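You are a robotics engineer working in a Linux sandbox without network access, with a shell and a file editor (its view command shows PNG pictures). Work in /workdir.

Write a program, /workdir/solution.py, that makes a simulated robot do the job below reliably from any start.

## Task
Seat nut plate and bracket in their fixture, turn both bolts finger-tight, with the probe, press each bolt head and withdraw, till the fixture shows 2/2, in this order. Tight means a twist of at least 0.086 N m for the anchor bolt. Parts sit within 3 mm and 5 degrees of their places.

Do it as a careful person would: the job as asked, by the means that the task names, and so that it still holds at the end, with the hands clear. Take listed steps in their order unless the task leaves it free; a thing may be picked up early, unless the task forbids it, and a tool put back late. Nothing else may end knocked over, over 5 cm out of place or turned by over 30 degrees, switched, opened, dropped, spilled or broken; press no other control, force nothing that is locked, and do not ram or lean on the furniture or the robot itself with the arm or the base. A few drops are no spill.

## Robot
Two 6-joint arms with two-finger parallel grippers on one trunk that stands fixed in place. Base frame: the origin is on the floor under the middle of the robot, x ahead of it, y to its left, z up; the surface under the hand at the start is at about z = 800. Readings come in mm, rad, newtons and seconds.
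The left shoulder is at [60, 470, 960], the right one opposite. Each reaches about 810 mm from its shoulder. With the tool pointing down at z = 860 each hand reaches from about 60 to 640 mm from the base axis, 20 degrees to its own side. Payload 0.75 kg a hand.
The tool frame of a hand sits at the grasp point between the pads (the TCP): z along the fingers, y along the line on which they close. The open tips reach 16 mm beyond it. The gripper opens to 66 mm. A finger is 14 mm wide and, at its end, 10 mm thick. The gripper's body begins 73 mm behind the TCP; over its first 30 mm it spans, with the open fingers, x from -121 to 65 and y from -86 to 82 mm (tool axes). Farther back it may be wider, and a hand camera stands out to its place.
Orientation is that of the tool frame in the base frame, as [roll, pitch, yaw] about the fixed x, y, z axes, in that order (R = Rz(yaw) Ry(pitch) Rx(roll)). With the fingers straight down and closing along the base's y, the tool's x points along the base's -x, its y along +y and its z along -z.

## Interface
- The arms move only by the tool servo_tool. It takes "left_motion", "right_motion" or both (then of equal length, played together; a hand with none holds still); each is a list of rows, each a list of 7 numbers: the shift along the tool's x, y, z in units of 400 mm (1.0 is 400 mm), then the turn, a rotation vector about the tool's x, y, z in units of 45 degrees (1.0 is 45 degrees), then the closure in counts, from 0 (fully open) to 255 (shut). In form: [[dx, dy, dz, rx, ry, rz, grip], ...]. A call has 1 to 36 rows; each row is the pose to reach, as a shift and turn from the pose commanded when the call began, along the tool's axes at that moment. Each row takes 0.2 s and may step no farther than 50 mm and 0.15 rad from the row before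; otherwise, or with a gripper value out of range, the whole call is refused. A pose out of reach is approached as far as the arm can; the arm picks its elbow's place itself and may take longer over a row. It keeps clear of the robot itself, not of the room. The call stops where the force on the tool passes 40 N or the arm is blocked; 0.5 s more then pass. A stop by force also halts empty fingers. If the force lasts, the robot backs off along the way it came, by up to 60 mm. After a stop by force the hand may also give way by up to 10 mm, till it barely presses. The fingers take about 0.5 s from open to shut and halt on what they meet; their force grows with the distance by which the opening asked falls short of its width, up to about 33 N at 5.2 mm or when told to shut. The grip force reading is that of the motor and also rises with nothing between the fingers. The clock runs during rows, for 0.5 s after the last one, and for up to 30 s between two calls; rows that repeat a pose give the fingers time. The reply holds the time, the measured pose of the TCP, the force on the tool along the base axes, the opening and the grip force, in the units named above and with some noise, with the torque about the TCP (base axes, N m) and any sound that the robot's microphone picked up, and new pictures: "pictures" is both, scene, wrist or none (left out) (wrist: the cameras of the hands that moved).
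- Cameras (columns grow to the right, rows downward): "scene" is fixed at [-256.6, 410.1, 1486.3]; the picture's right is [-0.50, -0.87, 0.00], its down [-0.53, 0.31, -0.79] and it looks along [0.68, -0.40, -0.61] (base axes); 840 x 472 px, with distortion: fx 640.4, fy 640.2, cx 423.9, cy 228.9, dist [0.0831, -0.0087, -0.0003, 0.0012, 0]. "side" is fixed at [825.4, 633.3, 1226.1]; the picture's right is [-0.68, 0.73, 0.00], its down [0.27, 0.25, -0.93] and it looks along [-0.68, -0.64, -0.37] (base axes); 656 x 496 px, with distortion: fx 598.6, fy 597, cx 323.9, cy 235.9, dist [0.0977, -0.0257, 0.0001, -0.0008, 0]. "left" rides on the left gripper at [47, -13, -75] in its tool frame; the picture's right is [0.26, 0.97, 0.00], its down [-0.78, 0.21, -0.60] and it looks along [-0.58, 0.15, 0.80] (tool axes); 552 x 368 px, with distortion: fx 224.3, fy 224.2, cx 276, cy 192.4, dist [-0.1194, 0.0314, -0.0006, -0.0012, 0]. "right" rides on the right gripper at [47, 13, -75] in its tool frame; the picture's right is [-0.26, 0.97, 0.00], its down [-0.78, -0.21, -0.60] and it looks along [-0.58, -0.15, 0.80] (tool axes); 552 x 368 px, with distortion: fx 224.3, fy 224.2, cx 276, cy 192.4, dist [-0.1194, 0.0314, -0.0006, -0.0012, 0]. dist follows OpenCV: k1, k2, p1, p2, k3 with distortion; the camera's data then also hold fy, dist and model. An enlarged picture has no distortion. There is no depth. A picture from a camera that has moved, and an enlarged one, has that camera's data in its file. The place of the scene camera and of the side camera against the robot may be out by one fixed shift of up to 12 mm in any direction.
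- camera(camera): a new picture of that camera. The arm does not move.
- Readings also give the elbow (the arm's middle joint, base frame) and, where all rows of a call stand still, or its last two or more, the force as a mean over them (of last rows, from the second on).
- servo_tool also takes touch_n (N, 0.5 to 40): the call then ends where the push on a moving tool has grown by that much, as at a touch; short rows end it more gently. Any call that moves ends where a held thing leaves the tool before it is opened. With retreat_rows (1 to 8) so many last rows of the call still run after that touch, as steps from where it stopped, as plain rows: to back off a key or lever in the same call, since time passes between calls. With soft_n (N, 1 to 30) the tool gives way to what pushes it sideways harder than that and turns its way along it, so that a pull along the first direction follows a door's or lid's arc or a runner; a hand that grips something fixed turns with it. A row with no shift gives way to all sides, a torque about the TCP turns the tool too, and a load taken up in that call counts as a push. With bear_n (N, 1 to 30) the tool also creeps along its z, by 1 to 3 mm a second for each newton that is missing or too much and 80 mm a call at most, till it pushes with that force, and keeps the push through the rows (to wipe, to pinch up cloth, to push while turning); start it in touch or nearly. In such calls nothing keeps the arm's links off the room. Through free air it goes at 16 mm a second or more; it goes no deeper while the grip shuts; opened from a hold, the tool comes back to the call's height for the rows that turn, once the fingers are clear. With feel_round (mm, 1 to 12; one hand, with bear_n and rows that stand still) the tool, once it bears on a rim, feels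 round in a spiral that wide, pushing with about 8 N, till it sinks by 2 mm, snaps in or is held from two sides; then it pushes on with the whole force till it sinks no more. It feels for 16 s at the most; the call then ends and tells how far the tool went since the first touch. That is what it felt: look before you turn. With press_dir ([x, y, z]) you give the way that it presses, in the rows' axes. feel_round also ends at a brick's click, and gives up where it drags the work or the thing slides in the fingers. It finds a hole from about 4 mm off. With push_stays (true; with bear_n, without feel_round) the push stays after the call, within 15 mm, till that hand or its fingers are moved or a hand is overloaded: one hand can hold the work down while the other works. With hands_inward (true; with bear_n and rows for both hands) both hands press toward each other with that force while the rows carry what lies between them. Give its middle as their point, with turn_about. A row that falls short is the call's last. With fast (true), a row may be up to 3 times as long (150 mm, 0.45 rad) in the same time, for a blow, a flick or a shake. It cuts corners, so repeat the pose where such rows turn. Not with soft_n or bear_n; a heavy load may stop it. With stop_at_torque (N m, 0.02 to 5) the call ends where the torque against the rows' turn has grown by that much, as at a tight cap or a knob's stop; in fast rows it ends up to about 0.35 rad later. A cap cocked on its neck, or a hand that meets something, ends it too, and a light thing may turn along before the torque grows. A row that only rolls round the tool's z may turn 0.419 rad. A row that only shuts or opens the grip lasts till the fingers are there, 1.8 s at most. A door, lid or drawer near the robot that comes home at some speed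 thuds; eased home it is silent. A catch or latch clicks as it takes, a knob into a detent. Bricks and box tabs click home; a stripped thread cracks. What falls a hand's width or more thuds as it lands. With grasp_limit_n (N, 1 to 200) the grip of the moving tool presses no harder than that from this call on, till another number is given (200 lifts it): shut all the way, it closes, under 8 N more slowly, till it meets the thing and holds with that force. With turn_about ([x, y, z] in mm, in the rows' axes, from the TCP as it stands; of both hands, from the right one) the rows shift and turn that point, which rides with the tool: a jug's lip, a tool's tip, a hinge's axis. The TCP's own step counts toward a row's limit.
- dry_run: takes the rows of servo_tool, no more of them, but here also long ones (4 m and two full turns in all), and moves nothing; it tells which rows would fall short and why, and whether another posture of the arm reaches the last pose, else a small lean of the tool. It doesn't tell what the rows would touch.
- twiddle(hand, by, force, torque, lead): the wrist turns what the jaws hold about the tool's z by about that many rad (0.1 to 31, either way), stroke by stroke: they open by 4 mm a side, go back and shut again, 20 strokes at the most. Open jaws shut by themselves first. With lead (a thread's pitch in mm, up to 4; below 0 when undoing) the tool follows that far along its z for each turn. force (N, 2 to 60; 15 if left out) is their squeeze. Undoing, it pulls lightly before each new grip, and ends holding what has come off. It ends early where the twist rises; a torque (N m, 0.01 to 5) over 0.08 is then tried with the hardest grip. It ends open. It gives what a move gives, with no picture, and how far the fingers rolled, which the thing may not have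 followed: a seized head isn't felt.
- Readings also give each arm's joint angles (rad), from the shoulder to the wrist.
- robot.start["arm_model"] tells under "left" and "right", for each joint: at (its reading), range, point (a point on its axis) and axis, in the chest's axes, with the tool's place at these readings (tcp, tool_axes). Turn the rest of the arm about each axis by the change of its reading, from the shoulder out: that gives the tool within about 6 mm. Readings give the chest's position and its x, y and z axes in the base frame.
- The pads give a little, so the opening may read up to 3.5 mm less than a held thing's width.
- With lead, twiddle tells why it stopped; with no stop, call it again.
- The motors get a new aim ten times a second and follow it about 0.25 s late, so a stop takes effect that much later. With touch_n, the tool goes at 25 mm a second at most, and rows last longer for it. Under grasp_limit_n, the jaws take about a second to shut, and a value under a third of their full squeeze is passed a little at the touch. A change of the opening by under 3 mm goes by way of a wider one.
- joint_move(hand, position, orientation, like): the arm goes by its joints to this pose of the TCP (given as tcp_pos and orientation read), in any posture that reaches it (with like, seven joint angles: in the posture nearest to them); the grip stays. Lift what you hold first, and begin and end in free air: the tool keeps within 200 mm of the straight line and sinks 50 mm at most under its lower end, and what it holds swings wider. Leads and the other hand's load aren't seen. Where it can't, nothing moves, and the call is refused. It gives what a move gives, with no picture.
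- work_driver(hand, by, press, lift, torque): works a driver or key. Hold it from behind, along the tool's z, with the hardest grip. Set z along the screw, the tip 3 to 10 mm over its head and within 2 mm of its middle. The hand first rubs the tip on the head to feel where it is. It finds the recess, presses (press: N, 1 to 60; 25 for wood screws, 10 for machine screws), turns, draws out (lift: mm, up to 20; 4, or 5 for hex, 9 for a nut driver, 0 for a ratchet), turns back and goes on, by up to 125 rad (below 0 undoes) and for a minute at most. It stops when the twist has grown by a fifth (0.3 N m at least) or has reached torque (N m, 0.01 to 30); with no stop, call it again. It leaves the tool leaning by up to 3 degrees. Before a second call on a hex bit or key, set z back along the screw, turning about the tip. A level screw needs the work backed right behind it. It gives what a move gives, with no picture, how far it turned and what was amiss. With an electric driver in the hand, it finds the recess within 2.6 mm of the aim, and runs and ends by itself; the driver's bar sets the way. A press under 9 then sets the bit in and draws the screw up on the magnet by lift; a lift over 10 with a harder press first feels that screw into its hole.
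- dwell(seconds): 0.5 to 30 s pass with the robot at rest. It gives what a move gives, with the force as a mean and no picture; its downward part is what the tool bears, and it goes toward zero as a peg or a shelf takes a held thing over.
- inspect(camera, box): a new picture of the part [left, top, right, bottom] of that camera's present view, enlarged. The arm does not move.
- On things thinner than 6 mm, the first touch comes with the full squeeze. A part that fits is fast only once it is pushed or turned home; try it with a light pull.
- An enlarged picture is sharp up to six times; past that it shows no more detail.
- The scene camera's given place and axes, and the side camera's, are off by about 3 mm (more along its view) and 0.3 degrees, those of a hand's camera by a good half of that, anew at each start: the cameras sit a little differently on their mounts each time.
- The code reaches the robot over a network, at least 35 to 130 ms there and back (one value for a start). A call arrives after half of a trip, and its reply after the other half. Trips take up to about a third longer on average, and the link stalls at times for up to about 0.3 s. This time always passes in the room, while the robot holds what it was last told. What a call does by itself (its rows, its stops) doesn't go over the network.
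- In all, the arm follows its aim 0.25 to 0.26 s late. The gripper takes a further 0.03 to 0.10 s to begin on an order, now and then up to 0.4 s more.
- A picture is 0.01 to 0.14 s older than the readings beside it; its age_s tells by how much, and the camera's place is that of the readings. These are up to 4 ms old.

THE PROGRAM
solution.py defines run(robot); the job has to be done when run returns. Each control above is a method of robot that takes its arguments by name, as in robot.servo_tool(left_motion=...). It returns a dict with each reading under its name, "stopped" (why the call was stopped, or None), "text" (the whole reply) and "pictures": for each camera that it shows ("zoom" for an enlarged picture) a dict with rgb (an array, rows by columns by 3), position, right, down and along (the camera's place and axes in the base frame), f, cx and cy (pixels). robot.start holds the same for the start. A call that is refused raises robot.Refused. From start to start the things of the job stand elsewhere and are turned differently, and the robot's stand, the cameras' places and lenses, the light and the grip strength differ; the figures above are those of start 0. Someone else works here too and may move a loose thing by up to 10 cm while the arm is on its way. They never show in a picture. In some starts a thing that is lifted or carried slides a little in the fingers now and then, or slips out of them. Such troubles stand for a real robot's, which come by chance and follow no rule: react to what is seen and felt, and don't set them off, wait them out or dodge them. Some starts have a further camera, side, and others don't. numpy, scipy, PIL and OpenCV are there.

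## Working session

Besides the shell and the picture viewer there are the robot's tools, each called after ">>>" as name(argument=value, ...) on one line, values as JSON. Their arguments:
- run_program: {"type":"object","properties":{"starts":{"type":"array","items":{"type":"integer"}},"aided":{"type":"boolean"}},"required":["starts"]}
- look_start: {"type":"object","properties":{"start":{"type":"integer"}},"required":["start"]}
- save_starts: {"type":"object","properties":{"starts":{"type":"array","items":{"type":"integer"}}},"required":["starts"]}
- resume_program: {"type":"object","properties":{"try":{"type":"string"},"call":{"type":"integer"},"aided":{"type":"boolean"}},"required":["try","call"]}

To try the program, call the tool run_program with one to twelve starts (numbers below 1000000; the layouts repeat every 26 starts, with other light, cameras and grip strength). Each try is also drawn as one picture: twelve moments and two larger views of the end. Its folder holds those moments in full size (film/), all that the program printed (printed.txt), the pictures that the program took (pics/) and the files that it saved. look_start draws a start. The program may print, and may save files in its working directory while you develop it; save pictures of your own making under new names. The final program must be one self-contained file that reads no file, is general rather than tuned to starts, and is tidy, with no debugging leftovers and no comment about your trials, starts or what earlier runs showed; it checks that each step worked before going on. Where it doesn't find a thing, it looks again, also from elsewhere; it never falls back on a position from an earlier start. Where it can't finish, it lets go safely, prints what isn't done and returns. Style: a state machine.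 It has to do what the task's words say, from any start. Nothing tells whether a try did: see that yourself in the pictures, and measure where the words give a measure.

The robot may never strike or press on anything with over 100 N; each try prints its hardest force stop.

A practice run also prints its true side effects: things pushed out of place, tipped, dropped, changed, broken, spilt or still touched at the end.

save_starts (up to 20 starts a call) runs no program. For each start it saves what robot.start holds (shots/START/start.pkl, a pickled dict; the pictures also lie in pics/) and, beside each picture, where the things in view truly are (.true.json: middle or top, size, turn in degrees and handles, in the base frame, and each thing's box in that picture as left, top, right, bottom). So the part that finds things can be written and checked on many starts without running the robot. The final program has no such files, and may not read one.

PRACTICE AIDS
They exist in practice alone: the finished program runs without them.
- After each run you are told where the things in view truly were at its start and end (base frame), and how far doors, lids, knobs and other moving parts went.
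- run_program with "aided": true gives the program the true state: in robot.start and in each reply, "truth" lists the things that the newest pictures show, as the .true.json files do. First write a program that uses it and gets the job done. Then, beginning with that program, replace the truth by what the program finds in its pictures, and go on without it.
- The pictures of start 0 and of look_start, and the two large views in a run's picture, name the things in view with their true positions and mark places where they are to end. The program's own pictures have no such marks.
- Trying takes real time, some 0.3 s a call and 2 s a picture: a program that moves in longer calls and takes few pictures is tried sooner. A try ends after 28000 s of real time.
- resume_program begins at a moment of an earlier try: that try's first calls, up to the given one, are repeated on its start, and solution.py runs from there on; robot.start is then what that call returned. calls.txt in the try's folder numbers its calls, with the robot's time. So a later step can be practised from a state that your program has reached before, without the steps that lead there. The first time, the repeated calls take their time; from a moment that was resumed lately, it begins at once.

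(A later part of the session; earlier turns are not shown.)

```bash
cd /workdir; mkdir -p v; cat > summ.py <<'E'
import json,glob,pickle,numpy as np
for s in range(40):
    th={}
    L=[]
    for c in ['scene','right','left','side']:
        try: t=json.load(open(f'shots/{s}/pics/000_{c}.true.json'))['things']
        except: continue
        for x in t:
            k=(x['name'],tuple(x['centre']))
            th[k]=x
    d=pickle.load(open(f'shots/{s}/start.pkl','rb'))
    print('==',s,list(d['pictures']),d['left_tcp_pos'],d['right_tcp_pos'],d['chest position'], d['arm_model']['left']['point'][0])
    for k in sorted(th):
        x=th[k]
        if x['name'] in('nut plate','anchor bracket','anchor bolt','probe','bracket fixture','bolt block'):
            print('   ',x['name'],x['centre'],x.get('size'),x.get('yaw'),x.get('tilt'))
    print('   other',sorted(set(k[0] for k in th)-{'nut plate','anchor bracket','anchor bolt','probe','bracket fixture','bolt block'}))
E
python3 summ.py | head -300
```

```text
== 0 ['scene', 'right', 'left', 'side'] [303.2, 288.4, 1174.9] [290.0, 2.6, 1046.7] [0.1, 0.0, 960.0] [60.0, 470.0, -48.0]
    anchor bolt [259.0, 26.0, 811.0] [22.0, 22.0, 26.0] 131.0 112
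    anchor bolt [328.0, -121.0, 813.0] [22.0, 22.0, 26.0] -2.0 0
    anchor bracket [468.0, 298.0, 819.0] [170.0, 62.0, 38.0] -97.0 0
    bolt block [305.0, -50.0, 811.0] [80.0, 32.0, 22.0] -90.0 0
    bracket fixture [358.0, 140.0, 844.0] [210.0, 135.0, 88.0] -90.0 0
    nut plate [358.0, 317.0, 807.0] [100.0, 24.0, 14.0] -150.0 0
    probe [456.0, 145.0, 890.0] [34.0, 34.0, 180.0] -64.0 0
   other ['left nest clamp', 'right bench drawer', 'right nest clamp', 'seat pan', 'shop rag']
== 1 ['scene', 'right', 'left', 'side'] [326.6, 138.0, 1048.0] [307.5, -175.5, 1074.9] [-0.0, 0.0, 960.0] [60.0, 470.0, -48.0]
    anchor bolt [297.0, 2.0, 813.0] [22.0, 22.0, 26.0] 58.0 0
    anchor bolt [514.0, -76.0, 813.0] [22.0, 22.0, 26.0] 123.0 0
    anchor bracket [413.0, 261.0, 819.0] [170.0, 62.0, 38.0] 145.0 0
    bolt block [355.0, -200.0, 811.0] [80.0, 32.0, 22.0] -90.0 0
    bracket fixture [408.0, -10.0, 844.0] [210.0, 135.0, 88.0] -90.0 0
    nut plate [347.0, 129.0, 807.0] [100.0, 24.0, 14.0] -143.0 0
    probe [488.0, -250.0, 890.0] [34.0, 34.0, 180.0] -152.0 0
   other ['alignment pin', 'flange bolt', 'left nest clamp', 'right bench drawer', 'right nest clamp', 'seat pan', 'shop rag']
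== 2 ['scene', 'right', 'left', 'side'] [287.9, 34.9, 1047.4] [275.8, -222.5, 1151.5] [0.1, -0.0, 959.9] [60.0, 470.0, -48.0]
    anchor bolt [348.0, -304.0, 813.0] [22.0, 22.0, 26.0] 30.0 0
    anchor bolt [506.0, -306.0, 813.0] [22.0, 22.0, 26.0] 133.0 0
    anchor bracket [414.0, 274.0, 819.0] [170.0, 62.0, 38.0] -71.0 0
    bolt block [355.0, -200.0, 811.0] [80.0, 32.0, 22.0] -90.0 0
    bracket fixture [407.0, -10.0, 844.0] [210.0, 135.0, 88.0] -90.0 0
    nut plate [294.0, 80.0, 807.0] [100.0, 24.0, 14.0] -91.0 0
    probe [412.0, -275.0, 890.0] [34.0, 34.0, 180.0] 158.0 0
   other ['right bench drawer', 'shop rag']
== 3 ['scene', 'right', 'left', 'side'] [274.2, 224.9, 1150.0] [289.3, -19.5, 1047.3] [-0.0, 0.1, 960.0] [60.0, 470.0, -48.0]
    anchor bolt [263.0, -73.0, 813.0] [22.0, 22.0, 26.0] 119.0 0
    anchor bolt [443.0, -50.0, 813.0] [22.0, 22.0, 26.0] 125.0 0
    anchor bracket [338.0, 328.0, 819.0] [170.0, 62.0, 38.0] 48.0 0
    bolt block [305.0, -150.0, 811.0] [80.0, 32.0, 22.0] -90.0 0
    bracket fixture [358.0, 40.0, 844.0] [210.0, 135.0, 88.0] -90.0 0
    nut plate [260.0, 138.0, 807.0] [100.0, 24.0, 14.0] 106.0 0
    probe [472.0, 143.0, 890.0] [34.0, 34.0, 180.0] 96.0 0
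   other ['alignment pin', 'left nest clamp', 'right bench drawer', 'right nest clamp', 'seat pan', 'shop rag']
== 4 ['scene', 'right', 'left', 'side'] [275.7, 223.6, 1136.8] [284.8, -56.1, 1048.2] [-0.0, -0.3, 960.0] [60.0, 470.0, -48.0]
    anchor bolt [249.0, -2.0, 813.0] [22.0, 22.0, 26.0] 80.0 0
    anchor bolt [349.0, -42.0, 813.0] [22.0, 22.0, 26.0] 124.0 0
    anchor bracket [422.0, 347.0, 819.0] [170.0, 62.0, 38.0] -121.0 0
    bolt block [305.0, -100.0, 811.0] [80.0, 32.0, 22.0] -90.0 0
    bracket fixture [358.0, 90.0, 844.0] [210.0, 135.0, 88.0] -90.0 0
    nut plate [286.0, 319.0, 807.0] [100.0, 24.0, 14.0] -140.0 0
    probe [465.0, -19.0, 890.0] [34.0, 34.0, 180.0] -140.0 0
   other ['left nest clamp', 'right bench drawer', 'right nest clamp', 'seat pan', 'shop rag']
== 5 ['scene', 'right', 'left', 'side'] [294.5, 197.2, 1119.8] [275.2, -90.4, 1087.2] [0.1, 0.0, 960.0] [60.0, 470.0, -48.0]
    anchor bolt [298.0, -229.0, 813.0] [22.0, 22.0, 26.0] -167.0 0
    anchor bolt [363.0, -206.0, 813.0] [22.0, 22.0, 26.0] -82.0 0
    anchor bracket [403.0, 257.0, 819.0] [170.0, 62.0, 38.0] -110.0 0
    bolt block [305.0, -150.0, 811.0] [80.0, 32.0, 22.0] -90.0 0
    bracket fixture [358.0, 40.0, 844.0] [210.0, 135.0, 88.0] -90.0 0
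    nut plate [281.0, 253.0, 807.0] [100.0, 24.0, 14.0] 145.0 0
    probe [273.0, 60.0, 890.0] [34.0, 34.0, 180.0] -43.0 0
   other ['alignment pin', 'left nest clamp', 'right bench drawer', 'right nest clamp', 'shop rag']
== 6 ['scene', 'right', 'left', 'side'] [334.2, 117.3, 1048.4] [271.6, -101.2, 1081.7] [-0.0, 0.1, 960.0] [60.0, 470.0, -48.1]
    anchor bolt [352.0, 80.0, 813.0] [22.0, 22.0, 26.0] -33.0 0
    anchor bolt [492.0, -81.0, 813.0] [22.0, 22.0, 26.0] -46.0 0
    anchor bracket [452.0, 348.0, 819.0] [170.0, 62.0, 38.0] -56.0 0
    bolt block [405.0, -150.0, 811.0] [80.0, 32.0, 22.0] -90.0 0
    bracket fixture [458.0, 40.0, 844.0] [210.0, 135.0, 88.0] -90.0 0
    nut plate [512.0, 204.0, 807.0] [100.0, 24.0, 14.0] -10.0 0
    probe [402.0, -253.0, 890.0] [34.0, 34.0, 180.0] 76.0 0
   other ['alignment pin', 'left nest clamp', 'right bench drawer', 'shop rag']
== 7 ['scene', 'right', 'left', 'side'] [279.1, 81.9, 1096.6] [291.5, -201.7, 1102.7] [-0.0, 0.1, 959.8] [60.0, 470.0, -48.0]
    anchor bolt [460.0, -270.0, 813.0] [22.0, 22.0, 26.0] -118.0 0
    anchor bolt [470.0, -161.0, 813.0] [22.0, 22.0, 26.0] 127.0 0
    anchor bracket [425.0, 176.0, 819.0] [170.0, 62.0, 38.0] -80.0 0
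    bolt block [305.0, -250.0, 811.0] [80.0, 32.0, 22.0] -90.0 0
    bracket fixture [357.0, -60.0, 844.0] [210.0, 135.0, 88.0] -90.0 0
    nut plate [290.0, 150.0, 807.0] [100.0, 24.0, 14.0] -119.0 0
    probe [474.0, -98.0, 890.0] [34.0, 34.0, 180.0] 59.0 0
   other ['alignment pin', 'left nest clamp', 'right bench drawer', 'right nest clamp', 'shop rag']
== 8 ['scene', 'right', 'left', 'side'] [326.5, 137.0, 1048.9] [280.0, -75.8, 1048.8] [0.1, 0.0, 960.0] [60.0, 470.0, -48.1]
    anchor bolt [311.0, -172.0, 813.0] [22.0, 22.0, 26.0] 66.0 0
    anchor bolt [347.0, -28.0, 813.0] [22.0, 22.0, 26.0] 18.0 0
    anchor bracket [439.0, 385.0, 819.0] [170.0, 62.0, 38.0] -122.0 0
    bolt block [305.0, -50.0, 811.0] [80.0, 32.0, 22.0] -90.0 0
    bracket fixture [358.0, 140.0, 844.0] [210.0, 135.0, 88.0] -90.0 0
    nut plate [464.0, 53.0, 807.0] [100.0, 24.0, 14.0] -68.0 0
    probe [365.0, -121.0, 890.0] [34.0, 34.0, 180.0] 139.0 0
   other ['alignment pin', 'left nest clamp', 'right bench drawer', 'right nest clamp', 'seat pan', 'shop rag']
== 9 ['scene', 'right', 'left', 'side'] [312.9, 166.1, 1095.0] [283.3, -62.9, 1048.5] [0.2, 0.0, 959.9] [60.0, 470.0, -48.0]
    anchor bolt [366.0, -65.0, 813.0] [22.0, 22.0, 26.0] 150.0 0
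    anchor bolt [474.0, 122.0, 813.0] [22.0, 22.0, 26.0] -17.0 0
    anchor bracket [430.0, 368.0, 819.0] [170.0, 62.0, 38.0] -103.0 0
    bolt block [305.0, -100.0, 811.0] [80.0, 32.0, 22.0] -90.0 0
    bracket fixture [358.0, 90.0, 844.0] [210.0, 135.0, 88.0] -90.0 0
    nut plate [268.0, 202.0, 807.0] [100.0, 24.0, 14.0] -83.0 0
    probe [305.0, -189.0, 890.0] [34.0, 34.0, 180.0] 141.0 0
   other ['alignment pin', 'left nest clamp', 'right bench drawer', 'right nest clamp', 'seat pan', 'shop rag']
== 10 ['scene', 'right', 'left', 'side'] [332.9, 351.2, 1099.6] [395.8, -470.9, 1036.4] [0.1, -0.0, 960.2] [60.0, 470.0, -48.0]
    anchor bolt [366.0, 96.0, 813.0] [22.0, 22.0, 26.0] -75.0 0
    anchor bolt [462.0, 229.0, 813.0] [22.0, 22.0, 26.0] 103.0 0
    anchor bracket [448.0, 494.0, 819.0] [170.0, 62.0, 38.0] -98.0 0
    bolt block [305.0, 50.0, 811.0] [80.0, 32.0, 22.0] -90.0 0
    bracket fixture [358.0, 240.0, 844.0] [210.0, 135.0, 88.0] -90.0 0
    nut plate [332.0, 404.0, 807.0] [100.0, 24.0, 14.0] 28.0 0
    probe [307.0, -63.0, 890.0] [34.0, 34.0, 180.0] -99.0 0
   other ['alignment pin', 'battery charger', 'battery charger cord', 'battery charger plug', 'left nest clamp', 'seat pan', 'shop rag']
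== 11 ['scene', 'right', 'left', 'side'] [324.6, 141.7, 1048.7] [268.2, -109.7, 1073.1] [0.0, 0.1, 960.0] [60.0, 470.0, -48.0]
    anchor bolt [292.0, -317.0, 813.0] [22.0, 22.0, 26.0] -22.0 0
    anchor bolt [445.0, -277.0, 813.0] [22.0, 22.0, 26.0] -70.0 0
    anchor bracket [398.0, 307.0, 819.0] [170.0, 62.0, 38.0] -83.0 0
    bolt block [305.0, -200.0, 811.0] [80.0, 32.0, 22.0] -90.0 0
    bracket fixture [358.0, -10.0, 844.0] [210.0, 135.0, 88.0] -90.0 0
    nut plate [255.0, 17.0, 807.0] [100.0, 24.0, 14.0] 107.0 0
    probe [458.0, 94.0, 890.0] [34.0, 34.0, 180.0] -78.0 0
   other ['alignment pin', 'flange bolt', 'left nest clamp', 'right bench drawer', 'right nest clamp', 'seat pan', 'shop rag']
== 12 ['scene', 'right', 'left', 'side'] [282.5, 65.3, 1048.9] [363.9, -302.0, 1072.6] [-0.1, -0.1, 959.9] [60.0, 470.0, -48.1]
    anchor bolt [258.0, -123.0, 813.0] [22.0, 22.0, 26.0] 134.0 0
    anchor bolt [318.0, -304.0, 813.0] [22.0, 22.0, 26.0] 45.0 0
    anchor bracket [419.0, 252.0, 819.0] [170.0, 62.0, 38.0] 83.0 0
    bolt block [305.0, -200.0, 811.0] [80.0, 32.0, 22.0] -90.0 0
    bracket fixture [357.0, -10.0, 844.0] [210.0, 135.0, 88.0] -90.0 0
    nut plate [306.0, 177.0, 807.0] [100.0, 24.0, 14.0] 41.0 0
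    probe [379.0, -309.0, 890.0] [34.0, 34.0, 180.0] 23.0 0
   other ['alignment pin', 'battery charger', 'battery pack', 'left nest clamp', 'right bench drawer', 'right nest clamp', 'seat pan', 'shop rag']
== 13 ['scene', 'right', 'left', 'side'] [330.6, 125.9, 1048.3] [324.9, -722.2, 1091.5] [-0.0, -0.0, 960.0] [60.0, 470.0, -48.1]
    anchor bolt [440.0, 140.0, 813.0] [22.0, 22.0, 26.0] 109.0 180
    anchor bolt [531.0, -104.0, 813.0] [22.0, 22.0, 26.0] -48.0 0
    anchor bracket [518.0, 231.0, 819.0] [170.0, 62.0, 38.0] -94.0 0
    bolt block [405.0, -200.0, 811.0] [80.0, 32.0, 22.0] -90.0 0
    bracket fixture [457.0, -10.0, 844.0] [210.0, 135.0, 88.0] -90.0 0
    nut plate [415.0, 304.0, 807.0] [100.0, 24.0, 14.0] 72.0 0
    probe [488.0, -281.0, 890.0] [34.0, 34.0, 180.0] 40.0 0
   other ['alignment pin', 'left nest clamp', 'right bench drawer', 'shop rag']
== 14 ['scene', 'right', 'left', 'side'] [364.5, 323.8, 1086.5] [396.3, -469.1, 1036.7] [0.0, -0.2, 959.9] [60.0, 470.0, -48.0]
    anchor bolt [253.0, 160.0, 813.0] [22.0, 22.0, 26.0] 20.0 0
    anchor bolt [452.0, 4.0, 813.0] [22.0, 22.0, 26.0] -130.0 0
    anchor bracket [417.0, 396.0, 819.0] [170.0, 62.0, 38.0] 107.0 0
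    bracket fixture [358.0, 140.0, 844.0] [210.0, 135.0, 88.0] -90.0 0
    nut plate [308.0, 349.0, 807.0] [100.0, 24.0, 14.0] -112.0 0
    probe [465.0, 63.0, 890.0] [34.0, 34.0, 180.0] -162.0 0
   other ['alignment pin', 'battery charger', 'battery charger cord', 'battery charger plug', 'battery pack', 'left nest clamp', 'seat pan', 'shop rag']
== 15 ['scene', 'right', 'left', 'side'] [290.2, 9.9, 1048.3] [324.1, -265.3, 1113.2] [0.1, -0.1, 959.9] [60.0, 470.0, -48.1]
    anchor bolt [359.0, -304.0, 813.0] [22.0, 22.0, 26.0] 170.0 0
    anchor bolt [501.0, -173.0, 813.0] [22.0, 22.0, 26.0] 24.0 0
    anchor bracket [431.0, -1.0, 819.0] [170.0, 62.0, 38.0] 124.0 0
    bolt block [305.0, -350.0, 811.0] [80.0, 32.0, 22.0] -90.0 0
    bracket fixture [357.0, -160.0, 844.0] [210.0, 135.0, 88.0] -90.0 0
    nut plate [467.0, 163.0, 807.0] [100.0, 24.0, 14.0] 1.0 0
    probe [496.0, -262.0, 890.0] [34.0, 34.0, 180.0] -19.0 0
   other ['alignment pin', 'flange bolt', 'left nest clamp', 'right bench drawer', 'right nest clamp', 'seat pan']
== 16 ['scene', 'right', 'left', 'side'] [290.0, 0.8, 1047.3] [295.7, -295.5, 1154.8] [0.1, 0.2, 959.9] [60.0, 470.0, -48.1]
    anchor bolt [526.0, -250.0, 813.0] [22.0, 22.0, 26.0] -132.0 0
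    anchor bolt [535.0, -395.0, 813.0] [22.0, 22.0, 26.0] -67.0 0
    anchor bracket [478.0, 80.0, 819.0] [170.0, 62.0, 38.0] -68.0 0
    bolt block [355.0, -400.0, 811.0] [80.0, 32.0, 22.0] -90.0 0
    bracket fixture [407.0, -210.0, 844.0] [210.0, 135.0, 88.0] -90.0 0
    nut plate [353.0, -47.0, 807.0] [100.0, 24.0, 14.0] -178.0 0
    probe [311.0, -243.0, 890.0] [34.0, 34.0, 180.0] -2.0 0
   other ['alignment pin', 'flange bolt', 'left nest clamp']
== 17 ['scene', 'right', 'left', 'side'] [326.9, 137.6, 1049.0] [318.1, -155.3, 1049.3] [0.1, 0.1, 959.9] [60.0, 470.0, -48.0]
    anchor bolt [422.0, 52.0, 813.0] [22.0, 22.0, 26.0] 50.0 0
    anchor bolt [446.0, -197.0, 813.0] [22.0, 22.0, 26.0] 21.0 0
    anchor bracket [537.0, 215.0, 819.0] [170.0, 62.0, 38.0] -80.0 0
    bolt block [405.0, -250.0, 811.0] [80.0, 32.0, 22.0] -90.0 0
    bracket fixture [458.0, -60.0, 844.0] [210.0, 135.0, 88.0] -90.0 0
    nut plate [412.0, 238.0, 807.0] [100.0, 24.0, 14.0] 52.0 0
    probe [517.0, -156.0, 876.0] [34.0, 34.0, 180.0] 92.0 44
   other ['alignment pin', 'flange bolt', 'left nest clamp', 'right bench drawer', 'right nest clamp', 'shop rag']
== 18 ['scene', 'right', 'left', 'side'] [312.0, 167.0, 1049.2] [282.2, -65.3, 1048.4] [0.1, -0.0, 959.8] [60.0, 470.0, -48.0]
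    anchor bolt [436.0, 141.0, 813.0] [22.0, 22.0, 26.0] -126.0 0
    anchor bolt [455.0, -228.0, 813.0] [22.0, 22.0, 26.0] 171.0 0
    anchor bracket [397.0, 335.0, 819.0] [170.0, 62.0, 38.0] 59.0 0
    bolt block [305.0, -150.0, 811.0] [80.0, 32.0, 22.0] -90.0 0
    bracket fixture [358.0, 40.0, 844.0] [210.0, 135.0, 88.0] -90.0 0
    nut plate [285.0, 228.0, 807.0] [100.0, 24.0, 14.0] 83.0 0
    probe [448.0, -56.0, 890.0] [34.0, 34.0, 180.0] 138.0 0
   other ['alignment pin', 'flange bolt', 'left nest clamp', 'right bench drawer', 'right nest clamp', 'seat pan', 'shop rag']
== 19 ['scene', 'right', 'left', 'side'] [281.6, 69.8, 1048.0] [303.0, -184.3, 1128.9] [0.1, 0.0, 960.1] [60.0, 470.0, -48.1]
    anchor bolt [373.0, -415.0, 813.0] [22.0, 22.0, 26.0] -83.0 0
    anchor bolt [504.0, -119.0, 813.0] [22.0, 22.0, 26.0] -30.0 0
    anchor bracket [352.0, 180.0, 819.0] [170.0, 62.0, 38.0] -65.0 0
    bolt block [305.0, -350.0, 811.0] [80.0, 32.0, 22.0] -90.0 0
    bracket fixture [357.0, -160.0, 844.0] [210.0, 135.0, 88.0] -90.0 0
    nut plate [420.0, 19.0, 807.0] [100.0, 24.0, 14.0] -5.0 0
    probe [270.0, -16.0, 890.0] [34.0, 34.0, 180.0] 58.0 0
   other ['alignment pin', 'flange bolt', 'left nest clamp', 'right nest clamp', 'seat pan']
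== 20 ['scene', 'right', 'left', 'side'] [286.8, 46.2, 1082.5] [379.4, -351.8, 1122.6] [0.1, 0.0, 959.9] [60.0, 470.0, -48.0]
    anchor bolt [264.0, -73.0, 813.0] [22.0, 22.0, 26.0] 1.0 0
    anchor bolt [364.0, -429.0, 813.0] [22.0, 22.0, 26.0] -13.0 0
    anchor bracket [421.0, 86.0, 819.0] [170.0, 62.0, 38.0] 108.0 0
    bolt block [305.0, -350.0, 811.0] [80.0, 32.0, 22.0] -90.0 0
    bracket fixture [357.0, -160.0, 844.0] [210.0, 135.0, 88.0] -90.0 0
    nut plate [330.0, 68.0, 807.0] [100.0, 24.0, 14.0] 84.0 0
    probe [479.0, -186.0, 890.0] [34.0, 34.0, 180.0] 109.0 0
   other ['alignment pin', 'flange bolt', 'left nest clamp', 'right nest clamp', 'seat pan', 'shop rag']
== 21 ['scene', 'right', 'left', 'side'] [264.3, 120.0, 1102.4] [268.8, -108.7, 1071.0] [0.1, 0.0, 960.0] [60.0, 470.0, -48.0]
    anchor bolt [376.0, -180.0, 813.0] [22.0, 22.0, 26.0] 150.0 0
    anchor bolt [471.0, 116.0, 813.0] [22.0, 22.0, 26.0] 3.0 0
    anchor bracket [354.0, 353.0, 819.0] [170.0, 62.0, 38.0] -11.0 0
    bolt block [305.0, -100.0, 811.0] [80.0, 32.0, 22.0] -90.0 0
    bracket fixture [358.0, 90.0, 844.0] [210.0, 135.0, 88.0] -90.0 0
    nut plate [292.0, 252.0, 807.0] [100.0, 24.0, 14.0] 35.0 0
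    probe [290.0, -182.0, 890.0] [34.0, 34.0, 180.0] 22.0 0
   other ['right bench drawer', 'right nest clamp', 'shop rag']
== 22 ['scene', 'right', 'left', 'side'] [275.4, 223.1, 1153.2] [283.7, -59.2, 1048.3] [-0.1, -0.2, 959.9] [60.0, 470.0, -48.0]
    anchor bolt [261.0, -34.0, 813.0] [22.0, 22.0, 26.0] -26.0 0
    anchor bolt [396.0, -122.0, 813.0] [22.0, 22.0, 26.0] 107.0 0
    anchor bracket [335.0, 411.0, 819.0] [170.0, 62.0, 38.0] -80.0 0
    bolt block [305.0, -50.0, 811.0] [80.0, 32.0, 22.0] -90.0 0
    bracket fixture [358.0, 140.0, 844.0] [210.0, 135.0, 88.0] -90.0 0
    nut plate [260.0, 245.0, 807.0] [100.0, 24.0, 14.0] -84.0 0
    probe [472.0, 56.0, 890.0] [34.0, 34.0, 180.0] -11.0 0
   other ['right bench drawer', 'right nest clamp', 'shop rag']
== 23 ['scene', 'right', 'left', 'side'] [301.4, 188.0, 1088.8] [285.2, -54.9, 1047.7] [-0.1, 0.3, 960.1] [60.0, 470.0, -48.0]
    anchor bolt [345.0, 208.0, 813.0] [22.0, 22.0, 26.0] -105.0 0
    anchor bolt [504.0, -106.0, 813.0] [22.0, 22.0, 26.0] -56.0 0
    anchor bracket [478.0, 253.0, 819.0] [170.0, 62.0, 38.0] 90.0 0
    bolt block [305.0, -100.0, 811.0] [80.0, 32.0, 22.0] -90.0 0
    bracket fixture [358.0, 90.0, 844.0] [210.0, 135.0, 88.0] -90.0 0
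    nut plate [328.0, 297.0, 807.0] [100.0, 24.0, 14.0] 122.0 0
    probe [440.0, -177.0, 890.0] [34.0, 34.0, 180.0] -106.0 0
   other ['alignment pin', 'left nest clamp', 'right bench drawer', 'right nest clamp', 'seat pan', 'shop rag']
== 24 ['scene', 'right', 'left', 'side'] [278.8, 219.8, 1159.2] [282.5, -65.1, 1047.7] [0.0, 0.0, 959.9] [60.0, 470.0, -48.0]
    anchor bolt [391.0, -240.0, 818.0] [22.0, 22.0, 26.0] -102.0 15
    anchor bolt [461.0, -87.0, 813.0] [22.0, 22.0, 26.0] 143.0 0
    anchor bracket [518.0, 365.0, 819.0] [170.0, 62.0, 38.0] -131.0 0
    bolt block [415.0, -198.0, 811.0] [80.0, 32.0, 22.0] -108.0 0
    bracket fixture [458.0, 40.0, 844.0] [210.0, 135.0, 88.0] -90.0 0
    nut plate [390.0, 210.0, 807.0] [100.0, 24.0, 14.0] -28.0 0
    probe [562.0, 177.0, 890.0] [34.0, 34.0, 180.0] -16.0 0
   other ['right bench drawer', 'shop rag']
== 25 ['scene', 'right', 'left', 'side'] [386.5, 362.8, 1080.1] [289.4, 8.8, 1047.1] [-0.1, 0.0, 960.0] [60.0, 470.0, -48.0]
    anchor bolt [387.0, -144.0, 813.0] [22.0, 22.0, 26.0] 130.0 0
    anchor bolt [482.0, 184.0, 813.0] [22.0, 22.0, 26.0] 62.0 0
    anchor bracket [310.0, 493.0, 819.0] [170.0, 62.0, 38.0] -75.0 0
    bolt block [305.0, -50.0, 811.0] [80.0, 32.0, 22.0] -90.0 0
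    bracket fixture [358.0, 140.0, 844.0] [210.0, 135.0, 88.0] -90.0 0
    nut plate [378.0, 289.0, 807.0] [100.0, 24.0, 14.0] 177.0 0
    probe [461.0, 133.0, 878.0] [34.0, 34.0, 180.0] -81.0 49
   other ['alignment pin', 'flange bolt', 'left nest clamp', 'right bench drawer', 'right nest clamp', 'shop rag']
== 26 ['scene', 'right', 'left', 'side'] [372.2, 293.8, 1092.0] [285.7, -46.6, 1047.5] [-0.1, 0.1, 960.0] [60.0, 470.0, -48.1]
    anchor bolt [259.0, 26.0, 811.0] [22.0, 22.0, 26.0] 131.0 112
    anchor bolt [328.0, -121.0, 813.0] [22.0, 22.0, 26.0] -2.0 0
    anchor bracket [468.0, 298.0, 819.0] [170.0, 62.0, 38.0] -97.0 0
    bolt block [305.0, -50.0, 811.0] [80.0, 32.0, 22.0] -90.0 0
    bracket fixture [358.0, 140.0, 844.0] [210.0, 135.0, 88.0] -90.0 0
    nut plate [358.0, 317.0, 807.0] [100.0, 24.0, 14.0] -150.0 0
    probe [456.0, 145.0, 890.0] [34.0, 34.0, 180.0] -64.0 0
   other ['alignment pin', 'flange bolt', 'left nest clamp', 'right bench drawer', 'right nest clamp', 'seat pan', 'shop rag']
== 27 ['scene', 'right', 'left', 'side'] [267.3, 113.0, 1097.3] [269.3, -108.2, 1076.3] [-0.2, -0.1, 960.1] [60.0, 470.0, -48.0]
    anchor bolt [297.0, 2.0, 813.0] [22.0, 22.0, 26.0] 58.0 0
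    anchor bolt [514.0, -76.0, 813.0] [22.0, 22.0, 26.0] 123.0 0
    anchor bracket [413.0, 261.0, 819.0] [170.0, 62.0, 38.0] 145.0 0
    bolt block [355.0, -200.0, 811.0] [80.0, 32.0, 22.0] -90.0 0
    bracket fixture [408.0, -10.0, 844.0] [210.0, 135.0, 88.0] -90.0 0
    nut plate [347.0, 129.0, 807.0] [100.0, 24.0, 14.0] -143.0 0
    probe [488.0, -250.0, 890.0] [34.0, 34.0, 180.0] -152.0 0
   other ['right bench drawer']
== 28 ['scene', 'right', 'left', 'side'] [283.3, 62.6, 1047.6] [396.0, -303.7, 1049.4] [0.1, 0.1, 959.9] [60.0, 470.0, -48.0]
    anchor bolt [348.0, -304.0, 813.0] [22.0, 22.0, 26.0] 30.0 0
    anchor bolt [506.0, -306.0, 813.0] [22.0, 22.0, 26.0] 133.0 0
    anchor bracket [414.0, 274.0, 819.0] [170.0, 62.0, 38.0] -71.0 0
    bolt block [355.0, -200.0, 811.0] [80.0, 32.0, 22.0] -90.0 0
    bracket fixture [407.0, -10.0, 844.0] [210.0, 135.0, 88.0] -90.0 0
    nut plate [294.0, 80.0, 807.0] [100.0, 24.0, 14.0] -91.0 0
    probe [412.0, -275.0, 890.0] [34.0, 34.0, 180.0] 158.0 0
   other ['battery charger', 'battery pack', 'left nest clamp', 'right bench drawer', 'right nest clamp', 'shop rag']
== 29 ['scene', 'right', 'left', 'side'] [343.9, 238.1, 1049.8] [289.0, -21.4, 1047.5] [0.0, 0.0, 960.0] [60.0, 470.0, -48.0]
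    anchor bolt [263.0, -73.0, 813.0] [22.0, 22.0, 26.0] 119.0 0
    anchor bolt [443.0, -50.0, 813.0] [22.0, 22.0, 26.0] 125.0 0
    anchor bracket [338.0, 328.0, 819.0] [170.0, 62.0, 38.0] 48.0 0
    bolt block [305.0, -150.0, 811.0] [80.0, 32.0, 22.0] -90.0 0
    bracket fixture [358.0, 40.0, 844.0] [210.0, 135.0, 88.0] -90.0 0
    nut plate [260.0, 138.0, 807.0] [100.0, 24.0, 14.0] 106.0 0
    probe [472.0, 143.0, 890.0] [34.0, 34.0, 180.0] 96.0 0
   other ['alignment pin', 'flange bolt', 'left nest clamp', 'right bench drawer', 'right nest clamp', 'seat pan']
== 30 ['scene', 'right', 'left', 'side'] [288.7, 206.2, 1110.7] [286.4, -45.9, 1068.6] [-0.0, 0.0, 960.1] [60.0, 470.0, -48.0]
    anchor bolt [249.0, -2.0, 813.0] [22.0, 22.0, 26.0] 80.0 0
    anchor bolt [349.0, -42.0, 813.0] [22.0, 22.0, 26.0] 124.0 0
    anchor bracket [422.0, 347.0, 819.0] [170.0, 62.0, 38.0] -121.0 0
    bolt block [305.0, -100.0, 811.0] [80.0, 32.0, 22.0] -90.0 0
    bracket fixture [358.0, 90.0, 844.0] [210.0, 135.0, 88.0] -90.0 0
    nut plate [286.0, 319.0, 807.0] [100.0, 24.0, 14.0] -140.0 0
    probe [465.0, -19.0, 890.0] [34.0, 34.0, 180.0] -140.0 0
   other ['alignment pin', 'left nest clamp', 'right bench drawer', 'right nest clamp', 'seat pan', 'shop rag']
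== 31 ['scene', 'right', 'left', 'side'] [324.1, 143.7, 1048.8] [281.5, -68.2, 1088.2] [-0.1, 0.0, 960.0] [60.0, 470.0, -48.0]
    anchor bolt [298.0, -229.0, 813.0] [22.0, 22.0, 26.0] -167.0 0
    anchor bolt [363.0, -206.0, 813.0] [22.0, 22.0, 26.0] -82.0 0
    anchor bracket [403.0, 257.0, 819.0] [170.0, 62.0, 38.0] -110.0 0
    bolt block [305.0, -150.0, 811.0] [80.0, 32.0, 22.0] -90.0 0
    bracket fixture [358.0, 40.0, 844.0] [210.0, 135.0, 88.0] -90.0 0
    nut plate [281.0, 253.0, 807.0] [100.0, 24.0, 14.0] 145.0 0
    probe [273.0, 60.0, 890.0] [34.0, 34.0, 180.0] -43.0 0
   other ['alignment pin', 'left nest clamp', 'right bench drawer', 'right nest clamp', 'seat pan', 'shop rag']
== 32 ['scene', 'right', 'left', 'side'] [309.8, 171.7, 1073.0] [278.9, -80.6, 1105.5] [-0.0, 0.1, 960.0] [60.0, 470.0, -48.0]
    anchor bolt [352.0, 80.0, 813.0] [22.0, 22.0, 26.0] -33.0 0
    anchor bolt [492.0, -81.0, 813.0] [22.0, 22.0, 26.0] -46.0 0
    anchor bracket [452.0, 348.0, 819.0] [170.0, 62.0, 38.0] -56.0 0
    bolt block [405.0, -150.0, 811.0] [80.0, 32.0, 22.0] -90.0 0
    bracket fixture [458.0, 40.0, 844.0] [210.0, 135.0, 88.0] -90.0 0
    nut plate [512.0, 204.0, 807.0] [100.0, 24.0, 14.0] -10.0 0
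    probe [402.0, -253.0, 890.0] [34.0, 34.0, 180.0] 76.0 0
   other []
== 33 ['scene', 'right', 'left', 'side'] [275.4, 92.7, 1111.0] [311.6, -168.1, 1083.8] [-0.1, -0.1, 960.1] [60.0, 470.0, -48.1]
    anchor bolt [460.0, -270.0, 813.0] [22.0, 22.0, 26.0] -118.0 0
    anchor bolt [470.0, -161.0, 813.0] [22.0, 22.0, 26.0] 127.0 0
    anchor bracket [425.0, 176.0, 819.0] [170.0, 62.0, 38.0] -80.0 0Exception ignored on flushing sys.stdout:
BrokenPipeError: [Errno 32] Broken pipe
```

```bash
cd /workdir; cat > mont.py <<'E'
import pickle,numpy as np,cv2,sys
cam=sys.argv[1]; starts=[int(x) for x in sys.argv[3:]]
ims=[]
for s in starts:
    d=pickle.load(open(f'shots/{s}/start.pkl','rb'))
    im=d['pictures'][cam]['rgb'][:,:,::-1].copy()
    cv2.putText(im,str(s),(5,25),0,0.9,(0,255,255),2)
    ims.append(im)
h=max(i.shape[0] for i in ims); w=max(i.shape[1] for i in ims)
ims=[cv2.copyMakeBorder(i,0,h-i.shape[0],0,w-i.shape[1],0) for i in ims]
while len(ims)%2: ims.append(ims[0]*0)
cv2.imwrite(sys.argv[2],np.vstack([np.hstack(ims[i:i+2]) for i in range(0,len(ims),2)]))
E
python3 mont.py scene v/m1.png 0 1 2 3 4 5; python3 mont.py scene v/m2.png 13 17 24 25 10 16
python3 - <<'E'
import pickle,numpy as np
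for s in range(40):
    d=pickle.load(open(f'/workdir/shots/{s}/start.pkl','rb'))
    p=d['pictures']
    print(s,[(c,p[c]['rgb'].shape[:2],p[c]['f']) for c in p],p['scene']['position'],p['scene']['along'],p['side']['position'] if 'side' in p else None)
E
```

```text
0 [('scene', (472, 840), 640.4), ('right', (368, 552), 224.3), ('left', (368, 552), 224.3), ('side', (496, 656), 598.6)] [-256.6  410.1 1486.3] [ 0.6845 -0.3965 -0.6117] [ 825.4  633.3 1226.1]
1 [('scene', (472, 840), 601.9), ('right', (368, 552), 224.3), ('left', (368, 552), 224.3), ('side', (496, 656), 683.7)] [ 720.2  341.3 1625.3] [-0.4459 -0.3872 -0.807 ] [1189.4  669.1 1388.5]
2 [('scene', (472, 840), 640.4), ('right', (368, 552), 224.3), ('left', (368, 552), 224.3), ('side', (496, 656), 626.8)] [ 939.6  383.5 1482.3] [-0.7013 -0.3985 -0.5911] [ 320.7  869.8 1263.7]
3 [('scene', (472, 840), 639.9), ('right', (368, 552), 224.3), ('left', (368, 552), 224.3), ('side', (496, 656), 616.8)] [ 546.1  599.9 1586.2] [-0.3347 -0.5357 -0.7752] [ 820.2 -351.  1281.8]
4 [('scene', (472, 840), 543.6), ('right', (368, 552), 224.3), ('left', (368, 552), 224.3), ('side', (496, 656), 607.2)] [ 732.7  440.  1561.2] [-0.5287 -0.4034 -0.7468] [ 206.2  900.9 1295.8]
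5 [('scene', (472, 840), 640.4), ('right', (368, 552), 224.3), ('left', (368, 552), 224.3), ('side', (496, 656), 637.8)] [ 828.1 -232.1 1472.5] [-0.6941  0.307  -0.6511] [ 583.9  709.5 1296.4]
6 [('scene', (472, 840), 640.4), ('right', (368, 552), 224.3), ('left', (368, 552), 224.3), ('side', (496, 656), 675.8)] [1030.8   -7.7 1480.3] [-0.7833  0.0686 -0.6178] [ 650.9 -647.  1306.9]
7 [('scene', (472, 840), 640.4), ('right', (368, 552), 224.3), ('left', (368, 552), 224.3), ('side', (496, 656), 580.5)] [1220.2  104.8 1678.7] [-0.7903 -0.1147 -0.6019] [ 908.1 -466.1 1249.1]
8 [('scene', (472, 840), 514.2), ('right', (368, 552), 224.3), ('left', (368, 552), 224.3), ('side', (496, 656), 607.5)] [ 695.6  419.9 1683.7] [-0.4618 -0.3341 -0.8217] [ 836.6 -424.9 1306.4]
9 [('scene', (472, 840), 640.4), ('right', (368, 552), 224.3), ('left', (368, 552), 224.3), ('side', (496, 656), 683.7)] [ 947.6  798.3 1703.4] [-0.547  -0.5614 -0.6211] [  570.6 -1003.6  1322.4]
10 [('scene', (472, 840), 640.4), ('right', (368, 552), 224.3), ('left', (368, 552), 224.3), ('side', (496, 656), 655.0)] [ 897.6 -361.2 1676.3] [-0.5914  0.4674 -0.6571] [ 948.2  779.3 1214.1]
11 [('scene', (472, 840), 583.9), ('right', (368, 552), 224.3), ('left', (368, 552), 224.3), ('side', (496, 656), 683.7)] [ 937.4 -219.  1448.9] [-0.7507  0.2558 -0.6091] [-343.6  986.8 1470.8]
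12 [('scene', (472, 840), 594.7), ('right', (368, 552), 224.3), ('left', (368, 552), 224.3), ('side', (496, 656), 586.8)] [ 838.1  275.3 1530. ] [-0.6596 -0.3134 -0.6832] [ 561.7  754.6 1186. ]
13 [('scene', (472, 840), 549.4), ('right', (368, 552), 224.3), ('left', (368, 552), 224.3), ('side', (496, 656), 621.6)] [ -93.5 -732.  1717. ] [ 0.4732  0.5066 -0.7208] [ 800.7  692.8 1238.3]
14 [('scene', (472, 840), 640.4), ('right', (368, 552), 224.3), ('left', (368, 552), 224.3), ('side', (496, 656), 600.8)] [-291.5  382.3 1655.9] [ 0.6154 -0.3387 -0.7117] [ 379.9  928.8 1209.8]
15 [('scene', (472, 840), 640.4), ('right', (368, 552), 224.3), ('left', (368, 552), 224.3), ('side', (496, 656), 574.5)] [ 923.6 -678.6 1693.3] [-0.4973  0.5631 -0.66  ] [ 487.   647.3 1305.1]
16 [('scene', (472, 840), 627.8), ('right', (368, 552), 224.3), ('left', (368, 552), 224.3), ('side', (496, 656), 648.4)] [ 941.8  157.9 1513.1] [-0.6846 -0.3351 -0.6473] [ 648.3  636.8 1234.8]
17 [('scene', (472, 840), 640.4), ('right', (368, 552), 224.3), ('left', (368, 552), 224.3), ('side', (496, 656), 645.9)] [ 825.5 -106.7 1610.7] [-0.5659  0.1734 -0.806 ] [-177.1 -481.  1171.8]
18 [('scene', (472, 840), 640.4), ('right', (368, 552), 224.3), ('left', (368, 552), 224.3), ('side', (496, 656), 683.7)] [ 713.9  973.8 1668.8] [-0.3428 -0.7059 -0.6199] [  686.1 -1386.7  1508. ]
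19 [('scene', (472, 840), 598.7), ('right', (368, 552), 224.3), ('left', (368, 552), 224.3), ('side', (496, 656), 588.9)] [ 939.  -115.1 1517.4] [-7.528e-01  3.000e-04 -6.582e-01] [ 214.3 -878.6 1263.5]
20 [('scene', (472, 840), 532.1), ('right', (368, 552), 224.3), ('left', (368, 552), 224.3), ('side', (496, 656), 594.9)] [ 552.6  502.  1414.2] [-0.3685 -0.7031 -0.6081] [ 434.7 -872.1 1285.9]
21 [('scene', (472, 840), 640.4), ('right', (368, 552), 224.3), ('left', (368, 552), 224.3), ('side', (496, 656), 621.5)] [ 779.4   20.3 1654. ] [-0.588   0.0812 -0.8048] [ 658.3 -623.7 1188.7]
22 [('scene', (472, 840), 484.3), ('right', (368, 552), 224.3), ('left', (368, 552), 224.3), ('side', (496, 656), 683.7)] [ 517.3  602.9 1638.6] [-0.2773 -0.5049 -0.8174] [ 782.6 -809.5 1424.7]
23 [('scene', (472, 840), 528.0), ('right', (368, 552), 224.3), ('left', (368, 552), 224.3), ('side', (496, 656), 648.5)] [ 693.4  338.  1627.7] [-0.4408 -0.3338 -0.8332] [ 433.6 -664.2 1282.6]
24 [('scene', (472, 840), 597.5), ('right', (368, 552), 224.3), ('left', (368, 552), 224.3), ('side', (496, 656), 683.7)] [ 770.  -382.6 1619.9] [-0.4884  0.4507 -0.7472] [ 629.6 1208.3 1401.7]
25 [('scene', (472, 840), 511.0), ('right', (368, 552), 224.3), ('left', (368, 552), 224.3), ('side', (496, 656), 552.3)] [ 585.4 -289.2 1708.7] [-0.3118  0.4544 -0.8345] [ -66.2  904.3 1315.3]
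26 [('scene', (472, 840), 640.4), ('right', (368, 552), 224.3), ('left', (368, 552), 224.3), ('side', (496, 656), 625.5)] [1056.1 -173.  1761.9] [-0.6619  0.2849 -0.6934] [ 226.9  859.3 1255.4]
27 [('scene', (472, 840), 500.2), ('right', (368, 552), 224.3), ('left', (368, 552), 224.3), ('side', (496, 656), 683.7)] [ 473.3  660.5 1492.9] [-0.2093 -0.7249 -0.6563] [ 239.2 -734.9 1292.2]
28 [('scene', (472, 840), 589.2), ('right', (368, 552), 224.3), ('left', (368, 552), 224.3), ('side', (496, 656), 575.0)] [ 780.5  521.7 1544.1] [-0.5309 -0.5218 -0.6678] [ 647.4 -772.  1176.9]
29 [('scene', (472, 840), 588.0), ('right', (368, 552), 224.3), ('left', (368, 552), 224.3), ('side', (496, 656), 637.8)] [ 724.  -376.8 1391.6] [-0.5991  0.5364 -0.5945] [ 494.6  867.8 1229. ]
30 [('scene', (472, 840), 570.0), ('right', (368, 552), 224.3), ('left', (368, 552), 224.3), ('side', (496, 656), 622.2)] [ 235.2  844.8 1409.5] [ 0.0266 -0.8112 -0.5842] [ 586.3 -524.6 1132.1]
31 [('scene', (472, 840), 635.6), ('right', (368, 552), 224.3), ('left', (368, 552), 224.3), ('side', (496, 656), 610.5)] [ 780.8 -172.8 1553.1] [-0.639   0.2422 -0.73  ] [ 712.2  649.9 1244.2]
32 [('scene', (472, 840), 430.5), ('right', (368, 552), 224.3), ('left', (368, 552), 224.3), ('side', (496, 656), 683.7)] [ 449.2  639.8 1632.2] [-0.1469 -0.6069 -0.7811] [ 246.9 -745.2 1186.2]
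33 [('scene', (472, 840), 564.2), ('right', (368, 552), 224.3), ('left', (368, 552), 224.3), ('side', (496, 656), 661.1)] [ 392.1 -720.3 1397.3] [-0.1069  0.8113 -0.5748] [ 869.4  495.2 1252.2]
34 [('scene', (472, 840), 561.2), ('right', (368, 552), 224.3), ('left', (368, 552), 224.3), ('side', (496, 656), 639.8)] [ 659.6  782.4 1399.9] [-0.4179 -0.7055 -0.5724] [-125.  -531.2 1311. ]
35 [('scene', (472, 840), 481.5), ('right', (368, 552), 224.3), ('left', (368, 552), 224.3), ('side', (496, 656), 654.7)] [ 741.5  576.3 1523.7] [-0.5289 -0.5176 -0.6725] [   6.3  878.  1277.7]
36 [('scene', (472, 840), 440.2), ('right', (368, 552), 224.3), ('left', (368, 552), 224.3), ('side', (496, 656), 653.8)] [ 680.1  709.6 1610.9] [-0.4156 -0.5282 -0.7404] [  47.6  992.2 1311. ]
37 [('scene', (472, 840), 527.5), ('right', (368, 552), 224.3), ('left', (368, 552), 224.3), ('side', (496, 656), 614.5)] [-176.9 -371.2 1641.1] [ 0.483   0.411  -0.7732] [ 373.5  831.6 1301.9]
38 [('scene', (472, 840), 640.4), ('right', (368, 552), 224.3), ('left', (368, 552), 224.3), ('side', (496, 656), 601.2)] [-220.6 -332.2 1586.1] [ 0.5831  0.3756 -0.7203] [ 766.6  603.2 1270.7]
39 [('scene', (472, 840), 640.4), ('right', (368, 552), 224.3), ('left', (368, 552), 224.3), ('side', (496, 656), 598.3)] [1089.4  439.3 1813.8] [-0.6047 -0.3516 -0.7146] [ 737.   720.6 1210.3]
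```

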